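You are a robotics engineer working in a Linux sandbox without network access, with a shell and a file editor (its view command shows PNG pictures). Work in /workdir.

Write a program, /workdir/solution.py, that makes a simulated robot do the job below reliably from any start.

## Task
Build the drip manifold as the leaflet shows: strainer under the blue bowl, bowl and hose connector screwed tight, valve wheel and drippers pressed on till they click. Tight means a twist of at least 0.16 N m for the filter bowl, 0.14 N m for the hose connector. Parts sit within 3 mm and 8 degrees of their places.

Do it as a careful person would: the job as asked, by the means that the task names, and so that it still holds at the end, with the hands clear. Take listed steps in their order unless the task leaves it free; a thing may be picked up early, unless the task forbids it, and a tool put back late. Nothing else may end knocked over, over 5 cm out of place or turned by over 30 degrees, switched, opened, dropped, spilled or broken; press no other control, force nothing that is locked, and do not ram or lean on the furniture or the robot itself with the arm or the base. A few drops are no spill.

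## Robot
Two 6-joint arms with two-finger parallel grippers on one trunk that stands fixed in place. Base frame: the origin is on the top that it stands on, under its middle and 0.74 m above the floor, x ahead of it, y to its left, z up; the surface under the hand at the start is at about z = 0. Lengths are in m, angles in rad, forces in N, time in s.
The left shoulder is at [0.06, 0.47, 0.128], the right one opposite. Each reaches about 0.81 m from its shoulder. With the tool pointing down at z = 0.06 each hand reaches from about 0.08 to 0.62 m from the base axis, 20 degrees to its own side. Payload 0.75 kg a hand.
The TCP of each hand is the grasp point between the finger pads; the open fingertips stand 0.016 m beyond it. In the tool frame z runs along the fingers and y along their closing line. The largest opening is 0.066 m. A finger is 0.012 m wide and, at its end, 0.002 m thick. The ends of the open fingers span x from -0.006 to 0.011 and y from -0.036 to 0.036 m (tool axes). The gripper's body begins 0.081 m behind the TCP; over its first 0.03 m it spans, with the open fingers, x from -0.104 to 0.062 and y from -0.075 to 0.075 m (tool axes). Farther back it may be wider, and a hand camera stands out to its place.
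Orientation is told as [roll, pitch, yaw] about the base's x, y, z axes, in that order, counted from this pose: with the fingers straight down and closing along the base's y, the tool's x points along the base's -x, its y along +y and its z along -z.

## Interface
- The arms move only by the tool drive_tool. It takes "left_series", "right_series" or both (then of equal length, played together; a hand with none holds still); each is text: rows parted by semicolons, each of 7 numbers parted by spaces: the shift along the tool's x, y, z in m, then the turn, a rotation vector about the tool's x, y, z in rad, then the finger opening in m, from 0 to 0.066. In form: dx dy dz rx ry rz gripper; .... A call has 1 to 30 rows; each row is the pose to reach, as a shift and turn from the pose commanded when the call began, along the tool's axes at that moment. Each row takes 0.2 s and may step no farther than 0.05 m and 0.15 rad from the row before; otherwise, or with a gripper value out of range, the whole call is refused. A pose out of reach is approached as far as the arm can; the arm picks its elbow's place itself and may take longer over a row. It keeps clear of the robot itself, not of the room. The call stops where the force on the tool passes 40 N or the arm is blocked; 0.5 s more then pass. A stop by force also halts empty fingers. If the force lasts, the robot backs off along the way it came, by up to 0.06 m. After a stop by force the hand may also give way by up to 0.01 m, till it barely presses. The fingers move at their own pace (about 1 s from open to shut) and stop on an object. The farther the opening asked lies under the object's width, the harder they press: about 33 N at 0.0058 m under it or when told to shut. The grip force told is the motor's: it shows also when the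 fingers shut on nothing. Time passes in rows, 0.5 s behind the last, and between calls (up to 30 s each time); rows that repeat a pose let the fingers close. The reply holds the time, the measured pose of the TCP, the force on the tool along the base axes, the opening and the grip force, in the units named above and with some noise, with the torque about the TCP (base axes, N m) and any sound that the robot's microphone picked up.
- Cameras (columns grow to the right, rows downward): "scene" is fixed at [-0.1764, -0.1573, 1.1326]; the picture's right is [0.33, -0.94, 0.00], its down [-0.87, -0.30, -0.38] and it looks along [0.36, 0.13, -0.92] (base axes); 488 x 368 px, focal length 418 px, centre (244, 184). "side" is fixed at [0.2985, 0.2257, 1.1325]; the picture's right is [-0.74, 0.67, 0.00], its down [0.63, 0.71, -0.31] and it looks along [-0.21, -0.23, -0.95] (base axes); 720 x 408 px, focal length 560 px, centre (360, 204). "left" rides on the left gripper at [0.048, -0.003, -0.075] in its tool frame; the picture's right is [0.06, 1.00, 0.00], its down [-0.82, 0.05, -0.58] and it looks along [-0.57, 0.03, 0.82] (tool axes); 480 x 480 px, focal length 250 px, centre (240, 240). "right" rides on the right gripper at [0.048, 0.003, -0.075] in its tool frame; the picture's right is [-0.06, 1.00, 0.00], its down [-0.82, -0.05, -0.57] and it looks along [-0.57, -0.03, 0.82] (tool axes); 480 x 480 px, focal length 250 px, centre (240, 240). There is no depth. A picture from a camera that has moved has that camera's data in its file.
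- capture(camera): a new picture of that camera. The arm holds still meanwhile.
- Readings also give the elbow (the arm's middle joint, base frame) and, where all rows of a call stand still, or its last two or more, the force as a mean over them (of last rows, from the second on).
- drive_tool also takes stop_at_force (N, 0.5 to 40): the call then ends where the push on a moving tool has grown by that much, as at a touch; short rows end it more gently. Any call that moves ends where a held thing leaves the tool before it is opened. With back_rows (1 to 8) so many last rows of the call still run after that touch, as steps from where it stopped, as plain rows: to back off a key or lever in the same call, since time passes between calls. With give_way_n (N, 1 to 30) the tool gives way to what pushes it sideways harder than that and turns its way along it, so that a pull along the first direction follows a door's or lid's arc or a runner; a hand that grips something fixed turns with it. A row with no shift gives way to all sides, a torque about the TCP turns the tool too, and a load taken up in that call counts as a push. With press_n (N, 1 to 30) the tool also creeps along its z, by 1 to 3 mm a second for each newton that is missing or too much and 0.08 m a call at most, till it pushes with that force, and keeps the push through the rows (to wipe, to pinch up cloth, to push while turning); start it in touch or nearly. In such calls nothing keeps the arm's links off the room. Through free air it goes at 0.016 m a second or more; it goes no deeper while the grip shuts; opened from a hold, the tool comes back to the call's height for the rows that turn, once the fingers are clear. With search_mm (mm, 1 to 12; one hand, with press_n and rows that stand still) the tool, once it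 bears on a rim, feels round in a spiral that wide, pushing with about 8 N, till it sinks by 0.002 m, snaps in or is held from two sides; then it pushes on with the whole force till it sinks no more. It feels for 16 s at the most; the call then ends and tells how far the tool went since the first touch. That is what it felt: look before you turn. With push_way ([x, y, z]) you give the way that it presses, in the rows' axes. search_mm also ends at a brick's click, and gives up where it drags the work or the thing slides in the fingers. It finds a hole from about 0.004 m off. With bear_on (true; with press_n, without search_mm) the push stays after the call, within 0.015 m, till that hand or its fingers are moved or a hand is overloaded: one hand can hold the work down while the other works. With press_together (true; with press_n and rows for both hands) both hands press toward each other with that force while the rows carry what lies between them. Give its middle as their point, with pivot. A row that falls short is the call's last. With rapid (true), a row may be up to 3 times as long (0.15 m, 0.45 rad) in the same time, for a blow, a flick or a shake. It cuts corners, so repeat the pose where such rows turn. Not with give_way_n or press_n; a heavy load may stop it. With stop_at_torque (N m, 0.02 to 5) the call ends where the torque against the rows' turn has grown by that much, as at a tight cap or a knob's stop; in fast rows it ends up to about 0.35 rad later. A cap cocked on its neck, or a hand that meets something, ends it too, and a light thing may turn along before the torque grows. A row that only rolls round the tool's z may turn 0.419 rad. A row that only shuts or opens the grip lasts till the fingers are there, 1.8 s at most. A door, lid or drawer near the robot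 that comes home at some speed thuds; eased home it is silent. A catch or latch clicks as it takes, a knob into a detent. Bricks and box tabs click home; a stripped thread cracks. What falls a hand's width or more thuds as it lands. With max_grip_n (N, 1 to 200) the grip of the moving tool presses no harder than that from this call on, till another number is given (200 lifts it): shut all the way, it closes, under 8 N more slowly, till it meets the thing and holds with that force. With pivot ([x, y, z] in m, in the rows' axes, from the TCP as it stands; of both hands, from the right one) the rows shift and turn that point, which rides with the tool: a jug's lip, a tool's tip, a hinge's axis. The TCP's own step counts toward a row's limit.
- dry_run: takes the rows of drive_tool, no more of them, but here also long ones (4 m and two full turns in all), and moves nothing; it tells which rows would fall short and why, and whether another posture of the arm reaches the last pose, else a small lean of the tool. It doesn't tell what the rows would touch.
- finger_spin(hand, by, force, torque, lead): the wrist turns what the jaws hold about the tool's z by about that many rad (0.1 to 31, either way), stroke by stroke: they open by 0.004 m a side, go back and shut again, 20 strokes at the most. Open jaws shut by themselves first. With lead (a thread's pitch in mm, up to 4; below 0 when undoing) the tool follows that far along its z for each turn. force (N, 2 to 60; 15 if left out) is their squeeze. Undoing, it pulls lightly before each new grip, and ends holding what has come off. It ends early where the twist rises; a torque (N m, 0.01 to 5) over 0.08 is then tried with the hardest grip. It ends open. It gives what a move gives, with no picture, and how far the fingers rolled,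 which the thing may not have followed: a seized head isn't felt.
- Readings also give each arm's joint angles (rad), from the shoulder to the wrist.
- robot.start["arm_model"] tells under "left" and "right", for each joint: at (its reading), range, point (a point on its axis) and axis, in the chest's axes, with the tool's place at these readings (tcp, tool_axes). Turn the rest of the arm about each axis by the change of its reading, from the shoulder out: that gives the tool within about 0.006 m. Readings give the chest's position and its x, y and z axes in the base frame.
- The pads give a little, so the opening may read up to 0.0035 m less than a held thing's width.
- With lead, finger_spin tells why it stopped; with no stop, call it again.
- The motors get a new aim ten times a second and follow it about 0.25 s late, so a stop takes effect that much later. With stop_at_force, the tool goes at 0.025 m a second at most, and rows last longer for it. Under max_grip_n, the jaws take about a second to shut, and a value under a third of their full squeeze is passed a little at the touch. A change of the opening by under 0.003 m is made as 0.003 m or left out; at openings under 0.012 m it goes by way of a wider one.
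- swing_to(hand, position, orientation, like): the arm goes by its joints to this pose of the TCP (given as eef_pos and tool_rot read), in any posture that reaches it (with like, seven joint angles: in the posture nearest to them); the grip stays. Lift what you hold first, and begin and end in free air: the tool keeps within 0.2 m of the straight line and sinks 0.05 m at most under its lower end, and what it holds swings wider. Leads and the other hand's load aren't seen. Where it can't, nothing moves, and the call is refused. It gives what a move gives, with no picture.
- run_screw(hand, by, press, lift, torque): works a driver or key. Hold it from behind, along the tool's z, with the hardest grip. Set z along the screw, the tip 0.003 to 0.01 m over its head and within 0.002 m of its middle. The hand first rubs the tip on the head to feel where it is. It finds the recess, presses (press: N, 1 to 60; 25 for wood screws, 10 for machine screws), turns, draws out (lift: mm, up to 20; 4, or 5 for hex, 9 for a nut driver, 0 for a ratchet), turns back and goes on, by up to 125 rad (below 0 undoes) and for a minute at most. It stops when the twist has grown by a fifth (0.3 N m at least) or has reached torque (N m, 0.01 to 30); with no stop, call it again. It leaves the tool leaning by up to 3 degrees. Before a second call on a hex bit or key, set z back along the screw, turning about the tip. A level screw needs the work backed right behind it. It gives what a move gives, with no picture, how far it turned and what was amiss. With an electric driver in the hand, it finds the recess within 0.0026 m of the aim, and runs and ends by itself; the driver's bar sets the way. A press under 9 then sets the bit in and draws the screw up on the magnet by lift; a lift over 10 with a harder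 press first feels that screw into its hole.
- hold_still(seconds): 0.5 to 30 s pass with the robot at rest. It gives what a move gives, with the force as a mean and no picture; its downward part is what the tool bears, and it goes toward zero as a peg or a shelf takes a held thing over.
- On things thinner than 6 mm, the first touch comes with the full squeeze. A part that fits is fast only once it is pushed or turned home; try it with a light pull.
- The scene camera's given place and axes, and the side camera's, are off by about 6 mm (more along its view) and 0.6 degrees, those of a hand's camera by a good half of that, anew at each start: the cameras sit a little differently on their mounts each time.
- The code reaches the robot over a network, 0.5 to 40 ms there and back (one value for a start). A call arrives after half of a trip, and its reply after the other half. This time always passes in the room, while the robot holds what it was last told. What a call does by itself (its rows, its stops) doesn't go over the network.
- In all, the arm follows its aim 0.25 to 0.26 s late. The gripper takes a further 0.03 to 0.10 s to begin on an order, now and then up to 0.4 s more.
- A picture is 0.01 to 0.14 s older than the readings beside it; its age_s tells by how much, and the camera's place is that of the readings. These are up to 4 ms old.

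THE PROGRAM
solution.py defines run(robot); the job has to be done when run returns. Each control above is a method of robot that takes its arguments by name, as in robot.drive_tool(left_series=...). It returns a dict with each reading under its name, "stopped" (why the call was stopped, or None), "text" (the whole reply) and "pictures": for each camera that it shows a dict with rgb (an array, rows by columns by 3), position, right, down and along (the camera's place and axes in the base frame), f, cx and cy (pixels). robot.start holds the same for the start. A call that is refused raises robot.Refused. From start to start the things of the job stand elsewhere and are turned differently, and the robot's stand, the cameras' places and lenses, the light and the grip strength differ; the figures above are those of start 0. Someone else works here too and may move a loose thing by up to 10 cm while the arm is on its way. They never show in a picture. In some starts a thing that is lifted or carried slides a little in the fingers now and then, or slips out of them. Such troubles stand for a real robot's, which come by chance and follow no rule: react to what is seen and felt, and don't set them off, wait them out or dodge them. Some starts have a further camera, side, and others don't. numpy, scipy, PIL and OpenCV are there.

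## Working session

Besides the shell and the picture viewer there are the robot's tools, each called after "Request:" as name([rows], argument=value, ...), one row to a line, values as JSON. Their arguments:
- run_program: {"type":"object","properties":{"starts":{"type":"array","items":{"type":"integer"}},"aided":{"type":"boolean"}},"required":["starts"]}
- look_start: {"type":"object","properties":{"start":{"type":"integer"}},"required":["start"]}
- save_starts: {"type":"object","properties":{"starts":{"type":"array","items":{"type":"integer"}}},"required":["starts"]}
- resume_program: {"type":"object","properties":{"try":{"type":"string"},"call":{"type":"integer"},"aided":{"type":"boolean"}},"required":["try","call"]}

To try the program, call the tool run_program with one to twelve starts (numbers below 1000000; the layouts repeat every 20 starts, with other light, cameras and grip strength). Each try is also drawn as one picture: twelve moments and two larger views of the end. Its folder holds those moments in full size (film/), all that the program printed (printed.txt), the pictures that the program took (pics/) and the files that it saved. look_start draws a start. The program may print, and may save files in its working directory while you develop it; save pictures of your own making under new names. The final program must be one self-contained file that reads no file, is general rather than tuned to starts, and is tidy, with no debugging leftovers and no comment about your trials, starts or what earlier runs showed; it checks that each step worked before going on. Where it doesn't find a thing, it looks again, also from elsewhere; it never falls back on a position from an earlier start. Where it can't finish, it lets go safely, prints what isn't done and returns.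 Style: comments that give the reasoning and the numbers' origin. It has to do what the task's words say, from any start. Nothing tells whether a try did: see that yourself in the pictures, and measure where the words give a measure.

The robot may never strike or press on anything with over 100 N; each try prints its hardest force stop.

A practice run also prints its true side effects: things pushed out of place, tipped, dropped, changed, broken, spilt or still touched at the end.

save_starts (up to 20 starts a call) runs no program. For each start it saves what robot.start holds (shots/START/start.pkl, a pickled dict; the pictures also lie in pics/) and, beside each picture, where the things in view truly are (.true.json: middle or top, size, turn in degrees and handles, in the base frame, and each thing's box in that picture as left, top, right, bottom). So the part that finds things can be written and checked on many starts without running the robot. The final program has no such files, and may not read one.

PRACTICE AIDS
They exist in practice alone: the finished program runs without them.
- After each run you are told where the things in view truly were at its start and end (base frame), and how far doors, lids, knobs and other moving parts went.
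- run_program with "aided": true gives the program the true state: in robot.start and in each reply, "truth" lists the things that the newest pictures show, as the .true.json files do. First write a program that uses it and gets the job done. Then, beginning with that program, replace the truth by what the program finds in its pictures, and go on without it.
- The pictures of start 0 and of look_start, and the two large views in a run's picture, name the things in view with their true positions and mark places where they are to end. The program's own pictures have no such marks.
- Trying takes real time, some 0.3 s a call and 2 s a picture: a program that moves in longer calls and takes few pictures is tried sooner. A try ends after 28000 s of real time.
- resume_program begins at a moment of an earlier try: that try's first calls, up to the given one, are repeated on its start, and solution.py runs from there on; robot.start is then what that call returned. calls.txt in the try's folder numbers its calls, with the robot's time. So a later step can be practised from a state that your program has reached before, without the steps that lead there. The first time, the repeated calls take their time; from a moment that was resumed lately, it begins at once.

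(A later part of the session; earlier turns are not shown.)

Request:
run_program(starts=[300,303,305,310,313,317], aided=true)

```text
start 300: the program ran to its end; ended at 1791 s after 764 calls; force stops 0; side effects: none; picture: runs/018_start300/film.png
truly, at the start (base frame, m): drip manifold middle [0.16, -0.173, 0.04], turned -98.0 degrees; strainer middle [0.146, 0.213, 0.037], turned 86.0 degrees; filter bowl middle [0.151, 0.287, 0.041], turned 86.0 degrees; hose connector middle [0.14, 0.138, 0.03], turned 86.0 degrees; valve wheel middle [0.056, 0.104, 0.018], turned 86.0 degrees; red dripper middle [0.071, 0.308, 0.022], turned 86.0 degrees; green dripper middle [0.063, 0.209, 0.022], turned 86.0 degrees; green dripper middle [0.06, 0.159, 0.022], turned 86.0 degrees; red dripper middle [0.067, 0.259, 0.022], turned 86.0 degrees; manifold leaflet middle [0.469, -0.148, 0.133], turned -95.0 degrees; scrap tray middle [0.23, -0.717, 0.013], turned -89.0 degrees; fittings board middle [0.103, 0.201, 0.005], turned -94.0 degrees
truly, at the end (base frame, m): drip manifold middle [0.16, -0.173, 0.04], turned -98.0 degrees; strainer middle [0.172, -0.084, 0.096], turned -110.0 degrees; filter bowl middle [0.173, -0.084, 0.109], turned -179.0 degrees; hose connector middle [0.181, -0.019, 0.095], turned 83.0 degrees; valve wheel middle [-0.099, -0.181, 0.016], turned 27.0 degrees; red dripper middle [0.071, 0.308, 0.022], turned 86.0 degrees; green dripper middle [0.063, 0.209, 0.022], turned 86.0 degrees; green dripper middle [0.15, -0.245, 0.077], turned 116.0 degrees; red dripper middle [0.067, 0.259, 0.022], turned 86.0 degrees; manifold leaflet middle [0.469, -0.148, 0.133], turned -95.0 degrees; fittings board middle [0.103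, 0.201, 0.005], turned -94.0 degrees
yellow ok; white FAILED valve wheel: it is not where it was; green ok; orange ok; blue ok; calls 765 real 1749 setbacks 21

start 303: the program ran to its end; ended at 562 s after 370 calls; force stops 1, the hardest at 49 N; side effects: none; picture: runs/018_start303/film.png
truly, at the start (base frame, m): drip manifold middle [0.159, -0.134, 0.04], turned -90.0 degrees; strainer middle [0.142, 0.243, 0.037], turned 97.0 degrees; filter bowl middle [0.133, 0.317, 0.041], turned 97.0 degrees; hose connector middle [0.151, 0.168, 0.03], turned 97.0 degrees; valve wheel middle [0.074, 0.119, 0.018], turned 97.0 degrees; red dripper middle [0.05, 0.323, 0.022], turned 97.0 degrees; green dripper middle [0.062, 0.224, 0.022], turned 97.0 degrees; green dripper middle [0.067, 0.174, 0.022], turned 97.0 degrees; red dripper middle [0.056, 0.273, 0.022], turned 97.0 degrees; manifold leaflet middle [0.457, 0.078, 0.133], turned -63.0 degrees; fittings board middle [0.102, 0.223, 0.005], turned -83.0 degrees
truly, at the end (base frame, m): drip manifold middle [0.159, -0.134, 0.04], turned -90.0 degrees; strainer middle [0.16, -0.044, 0.096], turned 76.0 degrees; filter bowl middle [0.133, 0.317, 0.041], turned 97.0 degrees; hose connector middle [0.151, 0.169, 0.03], turned 96.0 degrees; valve wheel middle [0.017, -0.066, 0.016], turned 100.0 degrees; red dripper middle [0.05, 0.323, 0.022], turned 97.0 degrees; green dripper middle [0.062, 0.224, 0.022], turned 97.0 degrees; green dripper middle [0.129, 0.145, 0.019], turned 60.0 degrees; red dripper middle [0.056, 0.273, 0.022], turned 97.0 degrees; slit tray blank front right corner tab middle [0.159, -0.161, -0.319], turned to 0.0 degrees (shut 90.0, open 0.0); slit tray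 blank front right hook middle [0.161, -0.183, -0.319], turned to 0.0 degrees (shut 90.0, open 0.0); fittings board middle [0.102, 0.223, 0.005], turned -83.0 degrees; manifold leaflet middle [0.457, 0.078, 0.133], turned -63.0 degrees; slit tray blank front side wall middle [0.144, 0.007, -0.319], turned to 0.0 degrees (shut 90.0, open 0.0)
truly, parts that move: slit tray blank front right corner tab turns from 90 (shut) to 0 (open) degrees: 0 at the start, 0 to 0 on the way, 0 at the end; slit tray blank front right hook turns from 90 (shut) to 0 (open) degrees: 0 at the start, 0 to 0 on the way, 0 at the end; slit tray blank front side wall turns from 90 (shut) to 0 (open) degrees: 0 at the start, 0 to 0 on the way, 0 at the end
yellow ok; white FAILED valve wheel: there is no clear way; green FAILED green dripper: the robot refused a move: row 1 steps farther than a row can; nothing moved; orange FAILED hose connector: the robot refused a move: row 1 steps farther than a row can; nothing moved; blue FAILED filter bowl: the robot refused a move: row 1 steps farther than a row can; nothing moved; calls 257 real 694 setbacks 86

start 305: the program ran to its end; ended at 451 s after 347 calls; force stops 0; side effects: none; picture: runs/018_start305/film.png
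truly, at the start (base frame, m): drip manifold middle [0.152, -0.145, 0.04], turned -92.0 degrees; strainer middle [0.106, 0.239, 0.037], turned 94.0 degrees; filter bowl middle [0.101, 0.313, 0.041], turned 94.0 degrees; hose connector middle [0.112, 0.164, 0.03], turned 94.0 degrees; valve wheel middle [0.033, 0.118, 0.018], turned 94.0 degrees; red dripper middle [0.018, 0.323, 0.022], turned 94.0 degrees; green dripper middle [0.025, 0.223, 0.022], turned 94.0 degrees; green dripper middle [0.029, 0.173, 0.022], turned 94.0 degrees; red dripper middle [0.022, 0.273, 0.022], turned 94.0 degrees; scrap tray middle [0.27, -0.684, 0.013], turned -86.0 degrees; fittings board middle [0.066, 0.221, 0.005], turned -86.0 degrees; manifold leaflet middle [0.376, 0.006, 0.133], turned -71.0 degrees
truly, at the end (base frame, m): drip manifold middle [0.152, -0.145, 0.04], turned -92.0 degrees; strainer middle [0.156, -0.055, 0.096], turned 89.0 degrees; filter bowl middle [0.156, -0.055, 0.109], turned 88.0 degrees; hose connector middle [0.159, 0.01, 0.095], turned 87.0 degrees; valve wheel middle [0.153, -0.123, 0.077], turned 33.0 degrees; red dripper middle [0.018, 0.323, 0.022], turned 94.0 degrees; green dripper middle [0.025, 0.223, 0.022], turned 94.0 degrees; green dripper middle [0.149, -0.218, 0.077], turned 28.0 degrees; red dripper middle [0.022, 0.273, 0.022], turned 94.0 degrees; fittings board middle [0.066, 0.221, 0.005], turned -86.0 degrees; manifold leaflet middle [0.376, 0.006, 0.133], turned -71.0 degrees; scrap tray middle [0.27, -0.684, 0.013], turned -86.0 degrees
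yellow ok; white ok; green ok; orange ok; blue ok; calls 348 real 591 setbacks 6

start 310: the program ran to its end; ended at 508 s after 392 calls; force stops 1, the hardest at 54 N; side effects: none; picture: runs/018_start310/film.png
truly, at the start (base frame, m): drip manifold middle [0.175, 0.139, 0.04], turned 89.0 degrees; strainer middle [0.101, -0.251, 0.037], turned -92.0 degrees; filter bowl middle [0.099, -0.326, 0.041], turned -92.0 degrees; hose connector middle [0.104, -0.176, 0.03], turned -92.0 degrees; valve wheel middle [0.187, -0.139, 0.018], turned -92.0 degrees; red dripper middle [0.18, -0.344, 0.022], turned -92.0 degrees; green dripper middle [0.184, -0.244, 0.022], turned -92.0 degrees; green dripper middle [0.185, -0.194, 0.022], turned -92.0 degrees; red dripper middle [0.182, -0.294, 0.022], turned -92.0 degrees; fittings board middle [0.144, -0.237, 0.005], turned 88.0 degrees
truly, at the end (base frame, m): drip manifold middle [0.175, 0.139, 0.04], turned 89.0 degrees; strainer middle [0.174, 0.049, 0.096], turned -43.0 degrees; filter bowl middle [0.16, -0.319, 0.031], turned -139.0 degrees; hose connector middle [0.172, -0.016, 0.095], turned -90.0 degrees; valve wheel middle [0.174, 0.117, 0.077], turned -179.0 degrees; red dripper middle [0.201, -0.365, 0.022], turned -92.0 degrees; green dripper middle [0.176, 0.212, 0.077], turned -38.0 degrees; green dripper middle [0.185, -0.194, 0.022], turned -92.0 degrees; red dripper middle [0.182, -0.294, 0.022], turned -92.0 degrees; fittings board middle [0.144, -0.237, 0.005], turned 88.0 degrees
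yellow ok; white ok; green ok; orange ok; blue FAILED filter bowl: the robot refused a move: row 1 steps farther than a row can; nothing moved; calls 360 real 663 setbacks 28

start 313: the program ran to its end; ended at 429 s after 311 calls; force stops 0; side effects: none; picture: runs/018_start313/film.png
truly, at the start (base frame, m): drip manifold middle [0.187, -0.156, 0.04], turned -93.0 degrees; strainer middle [0.187, 0.231, 0.037], turned 84.0 degrees; filter bowl middle [0.196, 0.306, 0.041], turned 84.0 degrees; hose connector middle [0.179, 0.157, 0.03], turned 84.0 degrees; valve wheel middle [0.093, 0.126, 0.018], turned 84.0 degrees; red dripper middle [0.116, 0.33, 0.022], turned 84.0 degrees; green dripper middle [0.105, 0.231, 0.022], turned 84.0 degrees; green dripper middle [0.099, 0.181, 0.022], turned 84.0 degrees; red dripper middle [0.11, 0.28, 0.022], turned 84.0 degrees; fittings board middle [0.144, 0.221, 0.005], turned -96.0 degrees; manifold leaflet middle [0.472, -0.052, 0.133], turned -81.0 degrees
truly, at the end (base frame, m): drip manifold middle [0.187, -0.156, 0.04], turned -93.0 degrees; strainer middle [0.191, -0.066, 0.096], turned 40.0 degrees; filter bowl middle [0.192, -0.066, 0.109], turned 28.0 degrees; hose connector middle [0.195, -0.001, 0.095], turned 87.0 degrees; valve wheel middle [0.188, -0.134, 0.077], turned 61.0 degrees; red dripper middle [0.116, 0.33, 0.022], turned 84.0 degrees; green dripper middle [0.105, 0.231, 0.022], turned 84.0 degrees; green dripper middle [0.183, -0.229, 0.077], turned 56.0 degrees; red dripper middle [0.11, 0.28, 0.022], turned 84.0 degrees; fittings board middle [0.144, 0.221, 0.005], turned -96.0 degrees; manifold leaflet middle [0.472, -0.052, 0.133], turned -81.0 degrees
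yellow ok; white ok; green ok; orange ok; blue ok; calls 312 real 549 setbacks 5

start 317: the program ran to its end; ended at 678 s after 410 calls; force stops 0; side effects: none; picture: runs/018_start317/film.png
truly, at the start (base frame, m): drip manifold middle [0.152, -0.148, 0.04], turned -93.0 degrees; strainer middle [0.175, 0.248, 0.037], turned 90.0 degrees; filter bowl middle [0.175, 0.323, 0.041], turned 90.0 degrees; hose connector middle [0.174, 0.173, 0.03], turned 90.0 degrees; valve wheel middle [0.092, 0.133, 0.018], turned 90.0 degrees; red dripper middle [0.094, 0.338, 0.022], turned 90.0 degrees; green dripper middle [0.093, 0.238, 0.022], turned 90.0 degrees; green dripper middle [0.092, 0.188, 0.022], turned 90.0 degrees; red dripper middle [0.093, 0.288, 0.022], turned 90.0 degrees; scrap tray middle [0.266, -0.685, 0.013], turned -90.0 degrees; fittings board middle [0.133, 0.233, 0.005], turned -90.0 degrees; manifold leaflet middle [0.382, -0.088, 0.133], turned -87.0 degrees
truly, at the end (base frame, m): drip manifold middle [0.152, -0.148, 0.04], turned -93.0 degrees; strainer middle [0.157, -0.058, 0.096], turned 36.0 degrees; filter bowl middle [0.077, -0.02, 0.023], turned -178.0 degrees; hose connector middle [0.16, 0.007, 0.095], turned 59.0 degrees; valve wheel middle [0.153, -0.126, 0.077], turned 72.0 degrees; red dripper middle [0.093, 0.338, 0.022], turned 90.0 degrees; green dripper middle [0.148, -0.221, 0.077], turned 120.0 degrees; green dripper middle [0.092, 0.188, 0.022], turned 90.0 degrees; red dripper middle [0.093, 0.288, 0.022], turned 90.0 degrees; fittings board middle [0.133, 0.233, 0.005], turned -90.0 degrees; manifold leaflet middle [0.382, -0.088, 0.133], turned -87.0 degrees; scrap tray middle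 [0.266, -0.685, 0.013], turned -90.0 degrees
yellow ok; white ok; green ok; orange ok; blue FAILED filter bowl: no hand can get at it; calls 411 real 769 setbacks 20
```

```bash
cd /workdir && cat src/40_world.py
```

```text
# ----------------------------------------------------------------------------------------------
# What is known of the bench. One Kalman filter holds both arms' errors and the places of the
# manifold and the board; each hand picture that shows one of the two improves all of them.
# ----------------------------------------------------------------------------------------------

class World:
    ROUGH = np.array([0.015, 0.015, 0.05])  # x, y and yaw of a thing found by its colours

    def __init__(self, robot):
        self.robot = robot
        self.arms = [Arm(robot, "left"), Arm(robot, "right")]
        self.manifold, self.board = self.fixtures = manifold_body(), board_body()
        self.leaflet, self.stand = leaflet_body(100), stand_body(self.arms)
        self.leaflet_doubt = 0.02  # as placed by a fixed camera
        self.parts = parts_in_order()
        self.scores = {}  # how well each large thing was seen when it was found
        self.wide_views = []
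        # Square root of the covariance: the arms' errors, then x, y and yaw of each fixture.
        self.spread = np.diag(np.r_[ARM_ERRORS, ARM_ERRORS, self.ROUGH, self.ROUGH])
        for arm in self.arms:
            self.find_mount(arm, robot.start["pictures"][arm.side])

    def find_mount(self, arm, picture):
        """The camera sits some mm off its given place; the fingers' outline in its picture tells where."""
        view = View(picture)
        view.pose = inverse(arm.reading) @ view.pose
        spread = np.diag([0.0035, 0.003, 0.005, 0.004, 0.003, 0.004])
        fit = Fit(view, [view], spread, lambda: finger_outline(view, np.eye(4), arm.width), tries=3)
        arm.mount = view.pose
        return fit.matches()[1]

    def bodies(self, but=()):
        for arm in self.arms:
            if arm.held:
                arm.held.pose = arm.pose @ arm.held.in_hand
        for part in self.parts:
            if part.on_manifold is not None:
                part.pose = self.manifold.pose @ part.on_manifold
        return [body for body in (*self.fixtures, self.leaflet, self.stand, *self.parts)
                if body.pose is not None and body not in but]

    def ground(self, position):
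        """The height of the bench, board or slab at a place."""
        for body in self.fixtures:
            half = body.boxes[0][1]
            if (np.abs((position - body.position) @ body.pose[:3, :2]) < half[:2]).all():
                return 2 * half[2]
        return 0.0

    # ------------------------------------------------------------------ the large things

    def find_large(self, view, bodies):
        for body in bodies:
            score, pose = find_large(view, body)
            if score > max(self.scores.get(body, 0), 0.55):  # chance patterns score up to 0.55
                self.scores[body], body.pose = score, pose

    def loosen(self, fixture, doubt):
        """Allows for a fixture having moved by about so much."""
        first = 2 * len(ARM_ERRORS) + 3 * self.fixtures.index(fixture)
        extra = np.zeros(len(self.spread))
        extra[first:first + 3] = doubt * self.ROUGH / self.ROUGH[0]
        self.spread = np.linalg.cholesky(self.spread @ self.spread.T + np.diag(extra ** 2 + 1e-14))

    def fixed_views(self):
        cameras = [name for name in ("scene", "side") if name in self.robot.start["pictures"]]
        return [View(self.robot.capture(camera=name)["pictures"][name]) for name in cameras]

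    def hand_view(self, arm):
        view = View(self.robot.capture(camera=arm.side)["pictures"][arm.side])
        tool = arm.modelled(arm.q)
        view.pose = tool @ arm.mount
        view.hide_fingers(tool, arm.width)
        return view

    def look(self, arm):
        """Takes a hand picture and corrects the arm by it; view.located tells whether that worked.
        A fixture that is not where it was is looked for anew."""
        view = self.hand_view(arm)
        astray = self.register(arm, view)
        if astray:
            before = [fixture.pose for fixture in self.fixtures], self.spread
            for fixture in astray:
                self.loosen(fixture, 0.015)
            if self.register(arm, view):
                for fixture in astray:
                    self.scores[fixture] = 0
                self.find_large(view, astray)
                if self.register(arm, view) and not view.located:
                    (self.manifold.pose, self.board.pose), self.spread = before
        return view

    def register(self, arm, view):
        """Fits the fixtures' outlines to a hand picture; returns those that are plainly elsewhere."""
        tool = arm.modelled(arm.q)
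        view.pose = tool @ arm.mount
        n = len(ARM_ERRORS)
        own = self.arms.index(arm) * n + np.arange(n)
        # Twists of manifold, board and camera for each unknown of the filter and of this pose's play.
        effect = np.zeros((18, len(self.spread) + 6))
        effect[[0, 1, 5, 6, 7, 11], 2 * n + np.arange(6)] = 1
        for i, nudge in zip(own, 1e-5 * np.eye(n)):
            effect[12:, i] = twist_to(view.pose, arm.modelled(arm.q, arm.errors + nudge) @ arm.mount) / 1e-5
        effect[12:, -6:] = np.eye(6)
        effect[12:15, -3:] = np.cross(np.eye(3), view.pose[:3, 3] - tool[:3, 3]).T
        spread = np.c_[effect[:, :-6] @ self.spread, effect[:, -6:] * PLAY]

        def predict():
            if arm.held:
                arm.held.pose = view.pose @ inverse(arm.mount) @ arm.held.in_hand
            return outline(view, self.fixtures, others)

        others = self.bodies(but=self.fixtures)
        fit = Fit(view, [*self.fixtures, view], spread, predict)
        astray = [fixture for i, fixture in enumerate(self.fixtures)
                  if (fit.edges.owner == i).sum() > 80 and fit.matches(i)[1] < 0.4]
        count, share = fit.matches()
        view.located = count >= 30 and share > 0.5
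        if view.located:
            change = self.spread @ fit.values[:-6]
            for i, each in enumerate(self.arms):
                each.errors = each.errors + change[i * n:(i + 1) * n]
            self.spread = self.spread @ np.linalg.cholesky(fit.covariance[:-6, :-6])
            arm.bias = twist_to(arm.modelled(arm.q), view.pose @ inverse(arm.mount))
        else:
            fit.undo()
            arm.bias = np.zeros(6)
        return astray

    def see_leaflet(self, view):
        """Where a located hand picture shows the sheet's edges, the hands may go nearer to it."""
        if view.located and self.leaflet.pose is not None:
            sheet, others = leaflet_body(1), self.bodies(but=[self.leaflet])
            sheet.pose = self.leaflet.pose
            spread = np.eye(6)[:, [0, 1, 5]] * self.ROUGH
            count, share = Fit(view, [sheet], spread, lambda: outline(view, [sheet], others)).matches()
            if count >= 25 and share > 0.6:
                self.leaflet.pose, self.leaflet_doubt = sheet.pose, 0.004

    # ------------------------------------------------------------------ the parts

    def fit_part(self, view, part, spread):
        """Fits a part's outline; the fit is kept only if enough of its edges and its colour are there.
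        The blue bowl on the blue bench shows barely half of its edges, and glare may hide its colour."""
        others = self.bodies(but=[part])
        fit = Fit(view, [part], spread, lambda: outline(view, [part], others, 0.0012))
        count, share = fit.matches()
        colour = colour_share(view, part, others) or 0
        fit.accepted = count >= 12 and share > 0.35 and colour > 0.1 and share + min(colour, 0.6) > 0.98
        fit.quality = fit.accepted * (share + 0.15 * (part.colour == "blue"))
        if not fit.accepted:
            fit.undo()
        return fit

    def see_resting(self, view, part):
        """A standing part can only have shifted; any other may also have turned and dipped."""
        spread = np.eye(6)[:, :3] * (0.004, 0.004, 0.002 if 0.3 < part.axis[2] < 0.98 else 0.0004)
        if abs(part.axis[2]) < 0.98:
            lever, across = -part.axis * part.body_height / 2, unit(np.cross(UP, part.axis))
            spread = np.c_[spread, 0.25 * np.r_[np.cross(UP, lever), UP], 0.1 * np.r_[np.cross(across, lever), across]]
        return self.fit_part(view, part, spread)

    def see_held(self, view, arm):
        """Between the pads a part can slide and swing, but hardly shift or lean toward one of them.

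        One picture tells little of a shift along the line of sight. So the part is taken to sit as it
        was gripped, or to have slid up or down, unless a swing or a shift forward fits plainly better."""
        part, tool = arm.held, arm.pose
        (x, y, _), found = tool[:3, :3].T, []
        for forward, upward, swing in ((0.0004, 0.002, 0.02), (0.0004, 0.005, 0.15), (0.003, 0.005, 0.15)):
            part.in_hand = part.gripped
            lever = placed(tool, part.in_hand[:3, 3]) - placed(tool, PINCH)
            spread = np.c_[np.r_[x, 0 * x] * forward, np.r_[y, 0 * y] * 0.0005, np.r_[UP, 0 * UP] * upward,
                           np.r_[np.cross(y, lever), y] * swing, np.r_[np.cross(x, lever), x] * 0.015]
            self.bodies()
            fit = self.fit_part(view, part, spread)
            found.append((fit.quality - 0.15 * len(found), fit, inverse(tool) @ part.pose))
            if found[-1][0] > 0.8:
                break
        _, fit, part.in_hand = max(found, key=lambda entry: entry[0])
        if fit is not found[0][1]:
            part.gripped = part.in_hand
        return fit

    def see_seated(self, view, part):
        """On its seat a part may stand higher or lower, and a little aslant."""
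        part.on_manifold = frame(np.r_[part.seat[:2], max(part.on_manifold[2, 3], part.seat[2])])
        self.bodies()
        fit = self.fit_part(view, part, np.eye(6)[:, :5] * (0.0005, 0.0005, 0.003, 0.03, 0.03))
        part.on_manifold = inverse(self.manifold.pose) @ part.pose
        return fit

    def guesses(self, view, part):
        """Poses in which a part may rest at the patches of its colour, or lean on its own seat."""
        for blob in blobs(view, part, self.bodies(but=[part])):
            for pose in resting_poses(view, part, *blob):
                yield shifted(pose, (self.ground(pose[:3, 3]) - blob[2]) * UP)
        if part.starts and view.located:
            for tilt, yaw in np.mgrid[0.3:0.7:0.3, 0:6:np.pi / 4].reshape(2, -1).T:
                yield self.manifold.pose @ frame(part.seat + 0.7 * part.depth * UP, turn(yaw * UP) @ turn((0, tilt, 0)))

    def belief(self, view, part):
        """Fits a part from a guess at its pose, and tells how far that is to be believed: 0 for not at all.
        Parts stand unless they have fallen, so any other pose has to be wholly in view and to fit better."""
        stands = part.upright
        fit = self.see_resting(view, part)
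        whole = view.shows(part_balls(part, part.pose)[:, :3]).all() and fit.matches()[0] > 3 * part.radius / MM
        margin = fit.quality - (0.5 if stands else 0.72 if whole else np.inf)
        covered = cover(view, part, shows_stuff(view, part.colour))
        return margin + covered / 2 if margin > 0 and covered > 0.25 else 0

    def find_part(self, view, part, within=np.inf, least=0.0):
        """Looks for a part all over a picture, or so near to where it was; returns whether it is found."""
        before, best = part.pose, None
        for pose in [before, *self.guesses(view, part)]:
            if pose is not None and (before is None or np.linalg.norm((pose - before)[:3, 3]) < within):
                part.pose = pose
                belief = self.on_bench(view, part) and self.belief(view, part)
                if belief > least:
                    least, best = belief, part.pose
        part.pose = before if best is None else best
        return best is not None

    def find_missing(self, view, part):
        if part.starts and view.located:
            part.on_manifold = frame(part.seat + part.depth / 2 * UP)
            if self.see_seated(view, part).quality > 0.6:
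                part.state = "started"
                return
            part.pose = part.on_manifold = None
        self.find_part(view, part)

    def review_parts(self, view, but=None):
        """Checks on the loose parts that a picture should show and looks for all that are missing. One
        that was out of sight may have been moved into it."""
        unseen = [part for part in self.parts if part.state == "loose" and part is not but]
        for part in list(unseen):
            if part.pose is not None and np.linalg.norm(part.position - view.pose[:3, 3]) < 0.45:
                share = colour_share(view, part, self.bodies(but=[part]))
                if self.see_resting(view, part).accepted or share is not None and share > 0.25:
                    unseen.remove(part)
                elif share is not None:
                    part.lose()
        for part in sorted(unseen, key=lambda part: part.pose is not None):
            if part.pose is None:
                self.find_missing(view, part)
            elif view.located:
                self.find_part(view, part, within=0.12, least=0.6)

    def on_bench(self, view, part):
        """Whether the picture shows bench, board or slab round a part, and not floor or wall."""
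        angle = np.arange(16) * np.pi / 8
        ring = part.middle * (1, 1, 0) + 0.045 * np.c_[np.cos(angle), np.sin(angle), 0 * angle]
        u, v = view.pixels(ring[view.shows(ring)]).round().astype(int).T
        return self.ground(part.position) > 0.005 or shows_stuff(view, "bench")[v, u].sum() >= 0.25 * len(u)

    def bare_bench(self, position, radius):
        """Whether wide pictures have shown the bench's own colour, or a known thing, all round a place."""
        angle = np.arange(12) * np.pi / 6
        points = position * (1, 1, 0) + radius * np.c_[np.cos(angle), np.sin(angle), 0 * angle]
        bare = np.zeros(len(points), bool)
        for view, mask in self.wide_views:
            seen = view.shows(points)
            u, v = view.pixels(points[seen]).round().astype(int).T
            bare[seen] |= mask[v, u]
        things = solids([*self.fixtures, self.stand])
        return all(gap_to_solids(np.r_[point, 0.017][None], *things, bench=False) < 0 for point in points[~bare])

    def other(self, arm):
        return self.arms[1 - self.arms.index(arm)]
```

```bash
cd /workdir && cat src/45_plans.py; cat exp/dbg.py
```

```text
# ----------------------------------------------------------------------------------------------
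# Plans: which hand takes a part, how, where it puts it, and by which way it goes there.
# ----------------------------------------------------------------------------------------------

YAWS = np.arange(24) * np.pi / 12
LEANS = (0, 0.15, -0.15, 0.3, -0.3, 0.45, -0.45, 0.6, -0.6, 0.7, -0.7, -0.8)
MOST_SLANT = dict(stand=0.3, screw=0, press=0.3)  # with which a part can still be fitted
FAR = 0.61  # from the shoulder; an upright hand reaches 0.58 m, a leaning one a little farther
STRETCHED = 0.6  # least bend of the elbow


def slant(in_hand):
    """The angle between the fingers and the axis of what they hold."""
    return np.arccos(np.clip(-in_hand[2, 2], -1, 1))


def approach_opening(part):
    return min(FULLY_OPEN, part.grip_width + 0.022)


def release_opening(part):
    return part.grip_width + 0.014


def raised(arm, q, height, outward=0.0):
    """Joint angles for the hand above its place, and so many times as far outward. At the end of its
    reach it is lifted by the shoulder alone."""
    pose = arm.pose_at(q)
    if pose[2, 3] >= height:
        return q
    way = UP + outward * unit((pose[:3, 3] - arm.chain.shoulder) * (1, 1, 0))
    above = arm.joints_for(shifted(pose, (height - pose[2, 3]) * way), q)
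    return above if above is not None and above[2] > STRETCHED else arm.lowered(q, (0, 0, 0), height)


class Planner:
    def __init__(self, world):
        self.world = world
        self.bearing = 0.0  # how far from its handiest yaw a hand is to come

    def tallest(self):
        """A height that clears any loose part, wherever someone may have put it."""
        return max([part.height for part in self.world.parts if part.state == "loose"], default=0.01) + 0.02

    def route(self, arm, goal):
        """The legs of the lowest way up, across and down that keeps 20 mm clear, but for near its ends."""
        gap = Clearance(self.world, arm)
        ends = [(arm.pose_at(q)[:3, 3], gap(q) - 0.002) for q in (arm.q, goal)]

        def shortfall(q):
            place = arm.pose_at(q)[:3, 3]
            return min(0.02, *(room + 0.15 * np.linalg.norm(place - end) for end, room in ends)) - gap(q)

        def above(q, height):
            """Up aslant, where going straight up would swing the elbow back or graze the mast."""
            ways = [raised(arm, q, height, outward) for outward in (0, 0.5, -0.5, 1)]
            return min(ways, key=lambda way: max(shortfall(way), 0))

        found, lowest = [], 0
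        if np.linalg.norm((ends[0][0] - ends[1][0])[:2]) > 0.03:
            lowest = self.tallest() + (arm.pose[2, 3] - placed_balls(arm.pose, gap.hand)[:, 2]).max()
        for aside in ([], [arm.joints_for(self.parking(arm))]):
            for height in [lowest] + [height for height in (0.1, 0.13, 0.16, 0.2, 0.25, 0.3) if height > lowest]:
                stops = [arm.q, above(arm.q, height), *aside, above(goal, height), goal]
                legs = [arm.swing(a, b) for a, b in zip(stops, stops[1:]) if a is not b]
                found.append((max(map(shortfall, np.vstack(legs))), legs))
                if found[-1][0] <= 0:
                    return legs
        worst, legs = min(found, key=lambda entry: entry[0])
        if worst > 0.01:
            raise Setback("there is no clear way")
        return legs

    def parking(self, arm):
        """Where a hand waits: on its own side, and higher than the leaflet's top."""
        side = np.sign(arm.chain.shoulder[1])
        return frame((0.28, 0.36 * side, 0.3), tool_axes(-0.6 * side))

    def lookouts(self, arm, ahead):
        """Poses from which a hand sees its half of the bench: from above, and then aslant from four sides,
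        since the top of a part may glare, or another thing may hide it. The first two look along the
        things that stand so far ahead, which then show between the fingers."""
        side, ahead = np.sign(arm.chain.shoulder[1]), np.clip(ahead, 0.08, 0.25)
        poses = [frame((x, y * side, z), tool_axes(yaw * side, lean)) for x, y, z, yaw, lean in (
            (ahead, 0.25, 0.29, -1.55, 0.4), (ahead, 0.08, 0.26, 1.55, 0), (0.3, 0.2, 0.24, 3.1, 0),
            (0.1, 0.22, 0.26, 0, 0), (0.1, 0.22, 0.26, -2.8, 0))]
        gap = Clearance(self.world, arm, opening=FULLY_OPEN)
        return [pose for pose in poses for q in [arm.joints_for(pose)] if q is not None and gap(q) > 0.015]

    def choose(self, arm, options, gap, limit=np.inf):
        """The best of some (awkwardness, pose) as (cost, pose), or None. A pose is judged 15 mm above
        its place, where the ground no longer counts; every mm of room less than that costs as much as
        a lean of 4 degrees."""
        best = None
        for cost, pose in sorted(options, key=lambda entry: entry[0]):
            if cost >= limit:
                break
            low = shifted(pose, 0.015 * UP)
            room = min(gap.of_hand(low), gap.of_hand(pose) + 0.013, gap.of_hand(shifted(pose, 0.05 * UP)))
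            q = arm.joints_for(low) if room > 0.002 and cost + 150 * (0.015 - room) < limit else None
            if q is not None and q[2] > STRETCHED and min(gap(q), gap(raised(arm, q, pose[2, 3] + 0.055))) > 0.002:
                cost += 150 * max(0.015 - min(room, gap(q)), 0) + 2 * max(1 - q[2], 0)
                if cost < limit:
                    limit, _ = best = cost, pose
        return best

    def askew(self, arm, pose):
        """A hand is handiest with its camera looking away from the shoulder."""
        away = heading(pose[:3, 3] - arm.chain.shoulder)
        return 0.2 * abs(wrapped(heading(pose[:3, 1]) - np.pi / 2 - away - self.bearing))

    def grip_pose(self, part, axes):
        """The pads on the part's grip, or as near as leaves 3.5 mm under the fingertips' corners."""
        grip = placed(part.pose, part.grip_height * UP)
        pose = frame(grip - axes @ PINCH, axes)
        return shifted(pose, max(self.world.ground(grip) + 0.0035 - placed(pose, FINGER[2:4])[:, 2].min(), 0) * UP)

    def grip(self, arm, part, most_lean=1.0, limit=np.inf):
        """How to take a part, with the fingers as nearly along its axis as can be."""
        yaws = YAWS if abs(part.axis[2]) > 0.98 else heading(part.axis) + YAWS[np.abs(np.sin(YAWS)) < 0.6]
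        poses = [self.grip_pose(part, tool_axes(yaw, lean)) for yaw in yaws for lean in LEANS if abs(lean) <= most_lean]
        # The pads turn a lying part into line, but only a want of room is a reason to make them.
        options = [(self.askew(arm, pose) + 2 * slant(inverse(pose) @ part.pose) + 4 * abs(pose[:3, 1] @ part.axis),
                    pose) for pose in poses]
        return self.choose(arm, options, Clearance(self.world, arm, [part], approach_opening(part)), limit)

    def placing(self, arm, part, in_hand, pose, limit=np.inf):
        """How to hold the hand so that a part has this pose, turned any way about the upright."""
        poses = [twisted(pose, np.r_[0, 0, 0, yaw * UP]) @ inverse(in_hand) for yaw in YAWS]
        gap = Clearance(self.world, arm, [part], release_opening(part))
        return self.choose(arm, [(self.askew(arm, pose), pose) for pose in poses], gap, limit)

    def seat(self, part):
        return self.world.manifold.pose @ frame(part.seat)

    def stroke(self, arm, part):
        """How far back (below 0) and forth the open hand can turn round a seated part: 1.5 rad at most."""
        gap = Clearance(self.world, arm, [part], release_opening(part))
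        lowest, ends = shifted(arm.pose, (part.seat[2] - part.position[2]) * UP), []
        for step in (-0.1, 0.1):
            angle, q = 0, arm.q
            while abs(angle) < 1.45:
                q = arm.joints_for(spun(lowest, part.position, angle + step), q)
                if q is None or gap(q) < 0.004:
                    break
                angle += step
            ends.append(angle)
        return ends

    def fitters(self, part):
        """The arms that can work upright above a part's seat, the nearer first."""
        above = placed(self.seat(part), (part.grip_height + 0.03) * UP)
        near, far = sorted(self.world.arms, key=lambda arm: arm.reach(above))
        q = far.joints_for(frame(above, tool_axes(heading(above - far.chain.shoulder))))
        return [near, far] if q is not None and q[2] > STRETCHED + 0.25 else [near]

    def fitting_grip(self, part, limit):
        """The best (cost, arm, pose) that takes a standing part so that it can be fitted, or None."""
        best = None
        for arm in self.fitters(part):
            if arm.reach(part.position) < FAR:
                grip = self.grip(arm, part, MOST_SLANT[part.fit], limit)
                if grip:
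                    limit, _, _ = best = grip[0], arm, grip[1]
        return best

    def fetch(self, part):
        """The arm that takes a loose part next and its pose, or None for both."""
        best = self.fitting_grip(part, 2.5) if part.upright else None
        if best is None:
            grips = [(grip[0] + arm.reach(part.position), arm, grip[1])
                     for arm in self.world.arms for grip in [self.grip(arm, part)] if grip]
            best = min(grips, key=lambda entry: entry[0], default=(0, None, None))
        return best[1:]

    def room(self, part, spot):
        """How far the nearest thing is from a place on the bench or the board; 70 mm is plenty."""
        cones, boxes = solids(self.world.bodies(but=[part, self.world.board]))
        return min(gap_to_solids(np.r_[spot[:2], 0.02, 0][None], cones, boxes, bench=False), 0.07)

    def spots(self, arm, part):
        """Free places on the bench or the board as (cost, position), the handiest first."""
        world, fitters = self.world, self.fitters(part)
        hand, found = arm.pose[:2, 3], []
        for spot in np.mgrid[0.0:0.45:0.015, -0.4:0.41:0.015, 0:1].reshape(3, -1).T:
            reach = max(arm.reach(spot), min(each.reach(spot) for each in fitters))
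            beyond_board = (np.abs(placed(inverse(world.board.pose), spot)) - world.board.boxes[0][1])[:2].max()
            if 0.28 < reach < FAR and abs(beyond_board) > part.radius + 0.006 and arm.reach(spot) > 0.2:
                room, on_board = self.room(part, spot), beyond_board < 0
                if room > 0.034 and (on_board or world.bare_bench(spot, 0.04)):
                    near_edge = not on_board and not world.bare_bench(spot, 0.07)
                    cost = 6 * max(reach - 0.52, 0) + 15 * (0.07 - room) + np.linalg.norm(spot[:2] - hand)
                    found.append((cost + 0.3 * near_edge, spot + world.ground(spot) * UP))
        return sorted(found, key=lambda entry: entry[0])

    def relay(self, arm, part, in_hand):
        """Where to stand a part so that it can be taken and fitted, as its pose and the hand's. One
        that is held upside down is laid on its side instead."""
        rest = np.eye(4)
        if slant(in_hand) > 2:
            rest = frame(part.radius * UP, turn(np.pi / 2 * unit(np.cross(in_hand[2, :3], UP))))
        spots, part, best, limit = self.spots(arm, part), copy.copy(part), None, 6.0
        for cost, spot in spots[:60]:
            part.pose = shifted(rest, spot)
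            put = self.placing(arm, part, in_hand, part.pose, limit - cost)
            take = put and (self.fitting_grip(part, min(limit - cost - put[0], 2)) if part.upright else (0,))
            if take:
                limit, best = cost + put[0] + take[0] - 0.1, (part.pose, put[1])
        if best is None:
            raise Setback("there is no free place to put it down")
        return best


# ======== experiment helpers
import pickle, time, traceback, sys
np.set_printoptions(suppress=True, linewidth=200, precision=1)
class Logged:
    def __init__(s, r):
        s._r = r; s.start = r.start; s.Refused = r.Refused; s.log = [('start', {}, r.start)]; s.truth = r.start.get('truth')
    def __getattr__(s, n):
        def f(**kw):
            o = getattr(s._r, n)(**kw)
            s.log.append((n, kw, {**o, 'pictures': {c: {k: v for k, v in p.items() if k != 'rgb'} for c, p in (o.get('pictures') or {}).items()}}))
            if o.get('truth'): s.truth = o['truth']
            e = extra(o)
            if e and n != 'capture': say('   !!', e)
            return o
        return f
    def save(s): pickle.dump(s.log, open('log.pkl', 'wb')); pickle.dump(REC, open('rec.pkl', 'wb'))
REC = []; LOG = []; ROB = [None]
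def say(*a):
    r = ROB[0]; LOG.append(f"{len(r.log)-1 if r else 0:4d} " + ' '.join(str(x) for x in a))
NPIC = [0]
def draw(view, fits, name, k=2):
    im = cv2.resize(((view.rgb / 255.) ** .7 * 255).astype(np.uint8), None, fx=k, fy=k, interpolation=cv2.INTER_CUBIC)
    m = cv2.resize(view.hidden, None, fx=k, fy=k, interpolation=cv2.INTER_NEAREST)
    cv2.drawContours(im, cv2.findContours(m, cv2.RETR_LIST, cv2.CHAIN_APPROX_SIMPLE)[0], -1, (255, 255, 0), 1)
    for f in fits:
        for p, g in zip(view.pixels(f.edges.points), f.good):
            cv2.circle(im, tuple(((p + 0.5) * k * 16 - 8).astype(int)), 16, (0, 255, 0) if g else (255, 0, 0), -1, cv2.LINE_AA, 4)
    cv2.imwrite(f'{name}.jpg', im[..., ::-1])
def tell(name):
    r = ROB[0]
    return [(t['centre'], t['tilt'], t['yaw'], t['foot_top_z']) for t in (r.truth or []) if t['name'] == name]
def extra(o):
    return ' | '.join(l for l in o['text'].split('\n') if l and not l.startswith(('left_', 'right_', 'clock', 'chest', 'left joints', 'right joints', 'stops so far')))
def inhand(T):
    return f'foot {T[:3, 3] * 1000} axis {np.degrees(T[:2, 2])}'
def hook(cls, name, after=None, before=None):
    if not hasattr(cls, name): return
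    old = getattr(cls, name)
    def new(self, *a, **k):
        if before: before(self, *a, **k)
        r = old(self, *a, **k)
        if after: after(self, r, *a, **k)
        return r
    setattr(cls, name, new)
W = [None]
def onman(p):
    return inverse(W[0].manifold.pose @ frame(p.seat)) @ p.pose
LASTFIT = [None]
def install_hooks():
    hook(Fit, '__init__', lambda f, r, *a, **k: LASTFIT.__setitem__(0, f))
    def looked(w, v, arm):
        import gc; gc.collect(); v.fit = LASTFIT[0]
        w.bodies(); r = ROB[0]; o = r.log[-1][2]
        REC.append(dict(i=len(r.log) - 1, n=sum(l[0] == 'capture' for l in r.log) - 1, pic=o['pictures'][arm.side], pose=v.pose, located=v.located, tool=arm.pose, width=arm.width, side=arm.side, mount=arm.mount,
            large=[b.pose for b in (w.manifold, w.board, w.leaflet)], parts=[(p.state, p.pose, p.in_hand, p.gripped, arm.held is p) for p in w.parts], truth=o.get('truth')))
        W[0] = w; v.tag = f'd{len(ROB[0].log)-1:04d}'; v.fits = [v.fit]; draw(v, v.fits, v.tag)
        say(f' look {arm.side[0]} loc={int(v.located)}', [(v.fit.matches(i)[0], round(float(v.fit.matches(i)[1]), 2)) for i in (0, 1)], 'bias', arm.bias[:3] * 1000, 'man', w.manifold.position[:2] * 1000, f'{np.degrees(heading(w.manifold.pose[:3,0])):.1f}', f"t={arm.reply['clock']:.0f}")
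    hook(World, 'look', looked)
    def fitted(kind):
        def f(w, fit, view, p, *a):
            if isinstance(p, Arm): p = p.held
            if DEPTH[0]: return
            if hasattr(view, 'tag'): view.fits.append(fit); draw(view, view.fits, view.tag)
            c, s = fit.matches()
            say(f'  {kind} {p.colour} ok={int(fit.accepted)} {c} {s:.2f}', inhand(p.in_hand) + ' | seat ' + inhand(onman(p)) if kind == 'held' else inhand(onman(p)) if kind == 'seated' else inhand(p.pose), tell(p.name) if ROB[0].truth and kind != 'resting' else '')
        return f
    hook(World, 'see_held', fitted('held')); hook(World, 'see_seated', fitted('seated')); hook(World, 'see_resting', fitted('resting'))
    DEPTH = [0]
    def down(*a, **k): DEPTH[0] += 1
    def found(w, r, view, p, within=9, least=0):
        DEPTH[0] -= 1
        if r or not least: say('  find', p.colour, within, f'{inhand(p.pose)} up {p.axis[2]:.2f}' if r else None, tell(p.name) if r and within < 1 else '')
    hook(World, 'find_part', found, down)
    def reviewed(w, r, view, **k): DEPTH[0] -= 1
    hook(World, 'review_parts', reviewed, down)
    hook(Job, 'advance', None, lambda j, p: say(f'== {p.name} {p.state}'))
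    hook(Job, 'recover', None, lambda j: say('  ** SETBACK', sys.exc_info()[1]))
    hook(Arm, 'mean_twist', lambda a, r: say(f'  mean twist {r:.3f}'))
    hook(Planner, 'stroke', lambda p, r, *a: say('  stroke', np.round(r, 2).tolist()))
    hook(World, 'find_large', lambda w, r, v, bs: say('  large', {b.name: round(float(s), 2) for b, s in w.scores.items()}))
    hook(Handling, 'grip', lambda j, r, a, p: say('  gripped', inhand(p.in_hand)))
    hook(World, 'see_leaflet', lambda w, r, v: say('  leaflet', w.leaflet.pose is not None and (w.leaflet.position * 1000, round(np.degrees(heading(w.leaflet.pose[:3, 0])), 1)), w.leaflet_doubt))
    hook(Arm, 'hover', lambda a, r, *x: say(f'  hover {r*1000:.2f}'))
    hook(Arm, 'jaws', lambda a, r, o, **k: say(f"  jaws {o*1000:.0f} -> {a.width*1000:.1f} {r[a.side+'_gripper_force']}"))
    def followed(a, r, path, push=None, **k):
        if push is not None:
            s = ''
            if a.held: a.held.pose = a.pose @ a.held.in_hand; s = inhand(onman(a.held)) if a.held.state != 'held' or np.linalg.norm(onman(a.held)[:2, 3]) < 0.02 else inhand(a.held.pose)
            say(f'  push {push:.0f} {s} F {a.force} tw {a.twist:.2f} roll {a.q[5]:.3f} lag {(a.aim-a.q)[5]*1000:.0f} w {a.width*1000:.1f}')
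    hook(Arm, 'follow', followed)
    hook(Handling, 'go', lambda j, r, a, pose, above=0: say(f'  go {a.side[0]} {a.pose[:3,3]*1000} yaw {np.degrees(heading(a.pose[:3,1]))-90:.0f} lean {np.degrees(np.arcsin(a.pose[2,0])):.0f}'))
def debug_run(robot, body):
    r = ROB[0] = Logged(robot); install_hooks(); t0 = time.time()
    try: body(r)
    except Exception: say(traceback.format_exc()); print(traceback.format_exc()[-600:])
    finally:
        r.save(); open('log.txt', 'w').write('\n'.join(LOG) + '\n'); print('calls', len(r.log), 'real', round(time.time() - t0), 'setbacks', sum('SETBACK' in l for l in LOG))
```

```bash
cd /workdir && for s in 300 303 310 317; do echo "--- $s"; grep -n "SETBACK\|DROP\|!!" runs/018_start$s/log.txt | cut -c1-200 | head -24; done
```

```text
--- 300
33:  24   ## DROP [151.1 194.6 135.3]
34:  24   ** SETBACK dropped
114: 143   ## DROP [155.2 -79.1 175. ]
115: 143   ** SETBACK dropped
161: 174   ** SETBACK it is not to be seen
206: 203   ** SETBACK it is not to be seen
250: 232   ** SETBACK it is not to be seen
296: 261   ** SETBACK it is not to be seen
341: 290   ** SETBACK it is not to be seen
386: 319   ** SETBACK it is not to be seen
430: 348   ** SETBACK it is not to be seen
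475: 377   ** SETBACK it is not to be seen
525: 409   ** SETBACK it is not where it was
570: 440   ** SETBACK it is not to be seen
616: 469   ** SETBACK it is not to be seen
645: 485   ** SETBACK it is not where it was
685: 512   ** SETBACK it is not where it was
730: 543   ** SETBACK it is not to be seen
774: 571   ** SETBACK it is not to be seen
790: 580   ** SETBACK it is not where it was
805: 597   ## DROP [ 55.  159.1  89.1]
806: 597   ** SETBACK dropped
864: 653    !! heard: snap
886: 673   ## DROP [137.5 139.4  92.3]
--- 303
41:  29    !! heard: thud
44:  31   ## DROP [151.5 -44.4 188.2]
45:  31   ** SETBACK dropped
70:  54   ** SETBACK there is no free place to put it down
73:  56   ** SETBACK there is no free place to put it down
75:  58    !! stopped in row 4 (left hand): the held thing left the tool; the commanded pose is now the measured one
77:  58   ** SETBACK there is no free place to put it down
107:  86   ** SETBACK it is not where it was
159: 146   ## DROP [ 152.9 -103.3  172.4]
160: 146   ** SETBACK dropped
187: 164   ** SETBACK it does not lie as it seemed
189: 165   ** SETBACK no hand can get at it
198: 168   ** SETBACK no hand can get at it
223: 185   ** SETBACK it does not lie as it seemed
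225: 186   ** SETBACK no hand can get at it
238: 191   ** SETBACK no hand can get at it
254: 198   ** SETBACK it is not where it was
255: 199    !! right hand out of reach, approached as far as the arm can: row 1 (row 1: the arm would meet the robot's body; short by 0.012 m and 0.017 rad)
257: 199   ** SETBACK there is no clear way
258: 200    !! right hand out of reach, approached as far as the arm can: row 1 (row 1: the arm would meet the robot's body; short by 0.013 m and 0.035 rad)
260: 200   ** SETBACK there is no clear way
261: 201    !! right hand out of reach, approached as far as the arm can: row 1 (row 1: the arm would meet the robot's body; short by 0.018 m and 0.07 rad)
263: 201   ** SETBACK there is no clear way
264: 202    !! right hand out of reach, approached as far as the arm can: row 1 (row 1: the arm would meet the robot's body; short by 0.028 m and 0.105 rad)
--- 310
43:  36    !! heard: thud
46:  38   ## DROP [ 106.6 -208.1  144.2]
47:  38   ** SETBACK dropped
64:  48   ** SETBACK it is not where it was
75:  55   ** SETBACK it does not lie as it seemed
81:  60   ** SETBACK it does not lie as it seemed
87:  65   ** SETBACK it does not lie as it seemed
152: 137   ## DROP [271.2   6.3  52.2]
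153: 137   ** SETBACK dropped
199: 171    !! heard: snap
221: 192   ## DROP [ 182.8 -243.7   92.1]
222: 192   ** SETBACK dropped
278: 243    !! heard: snap
301: 262   ## DROP [ 102.5 -175.4   91.1]
302: 262   ** SETBACK dropped
345: 306   ## DROP [ 100.5 -264.4  107.2]
346: 306   ** SETBACK dropped
360: 315    !! right hand out of reach, approached as far as the arm can: row 3 (row 3: the arm would meet the robot's body; short by 0.003 m and 0.0 rad)
364: 317    !! right hand out of reach, approached as far as the arm can: row 1 (row 1: the arm would meet the robot's body; short by 0.013 m and 0.035 rad)
365: 318    !! right hand out of reach, approached as far as the arm can: row 1 (row 1: the arm would meet the robot's body; short by 0.012 m and 0.035 rad)
366: 319    !! right hand out of reach, approached as far as the arm can: row 1 (row 1: the arm would meet the robot's body; short by 0.012 m and 0.035 rad)
367: 320    !! right hand out of reach, approached as far as the arm can: row 1 (row 1: the arm would meet the robot's body; short by 0.012 m and 0.035 rad)
368: 321    !! right hand out of reach, approached as far as the arm can: row 1 (row 1: the arm would meet the robot's body; short by 0.012 m and 0.035 rad)
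370: 325    !! right hand out of reach, approached as far as the arm can: row 2 (row 2: the arm would meet the robot's body; short by 0.01 m and 0.087 rad)
--- 317
32:  26   ## DROP [190.2 232.2 137.2]
33:  26   ** SETBACK dropped
104: 118   ## DROP [ 92.  132.1 105.9]
105: 118   ** SETBACK dropped
146: 161    !! heard: snap
167: 183   ## DROP [ 95.5 238.7  89.9]
168: 183   ** SETBACK dropped
181: 192   ** SETBACK it does not lie as it seemed
231: 247    !! heard: snap
252: 270   ## DROP [163.8  14.9 166.8]
253: 270   ** SETBACK dropped
298: 317   ## DROP [79.2 64.8 91.6]
299: 317   ** SETBACK dropped
313: 326   ** SETBACK it does not lie as it seemed
315: 327   ** SETBACK no hand can get at it
335: 338   ** SETBACK another thing is in the fingers' way
337: 339   ** SETBACK no hand can get at it
359: 355   ** SETBACK it does not lie as it seemed
366: 360   ** SETBACK another thing is in the fingers' way
368: 361   ** SETBACK no hand can get at it
386: 372   ** SETBACK it does not lie as it seemed
388: 373   ** SETBACK no hand can get at it
407: 384   ** SETBACK another thing is in the fingers' way
409: 385   ** SETBACK no hand can get at it
```

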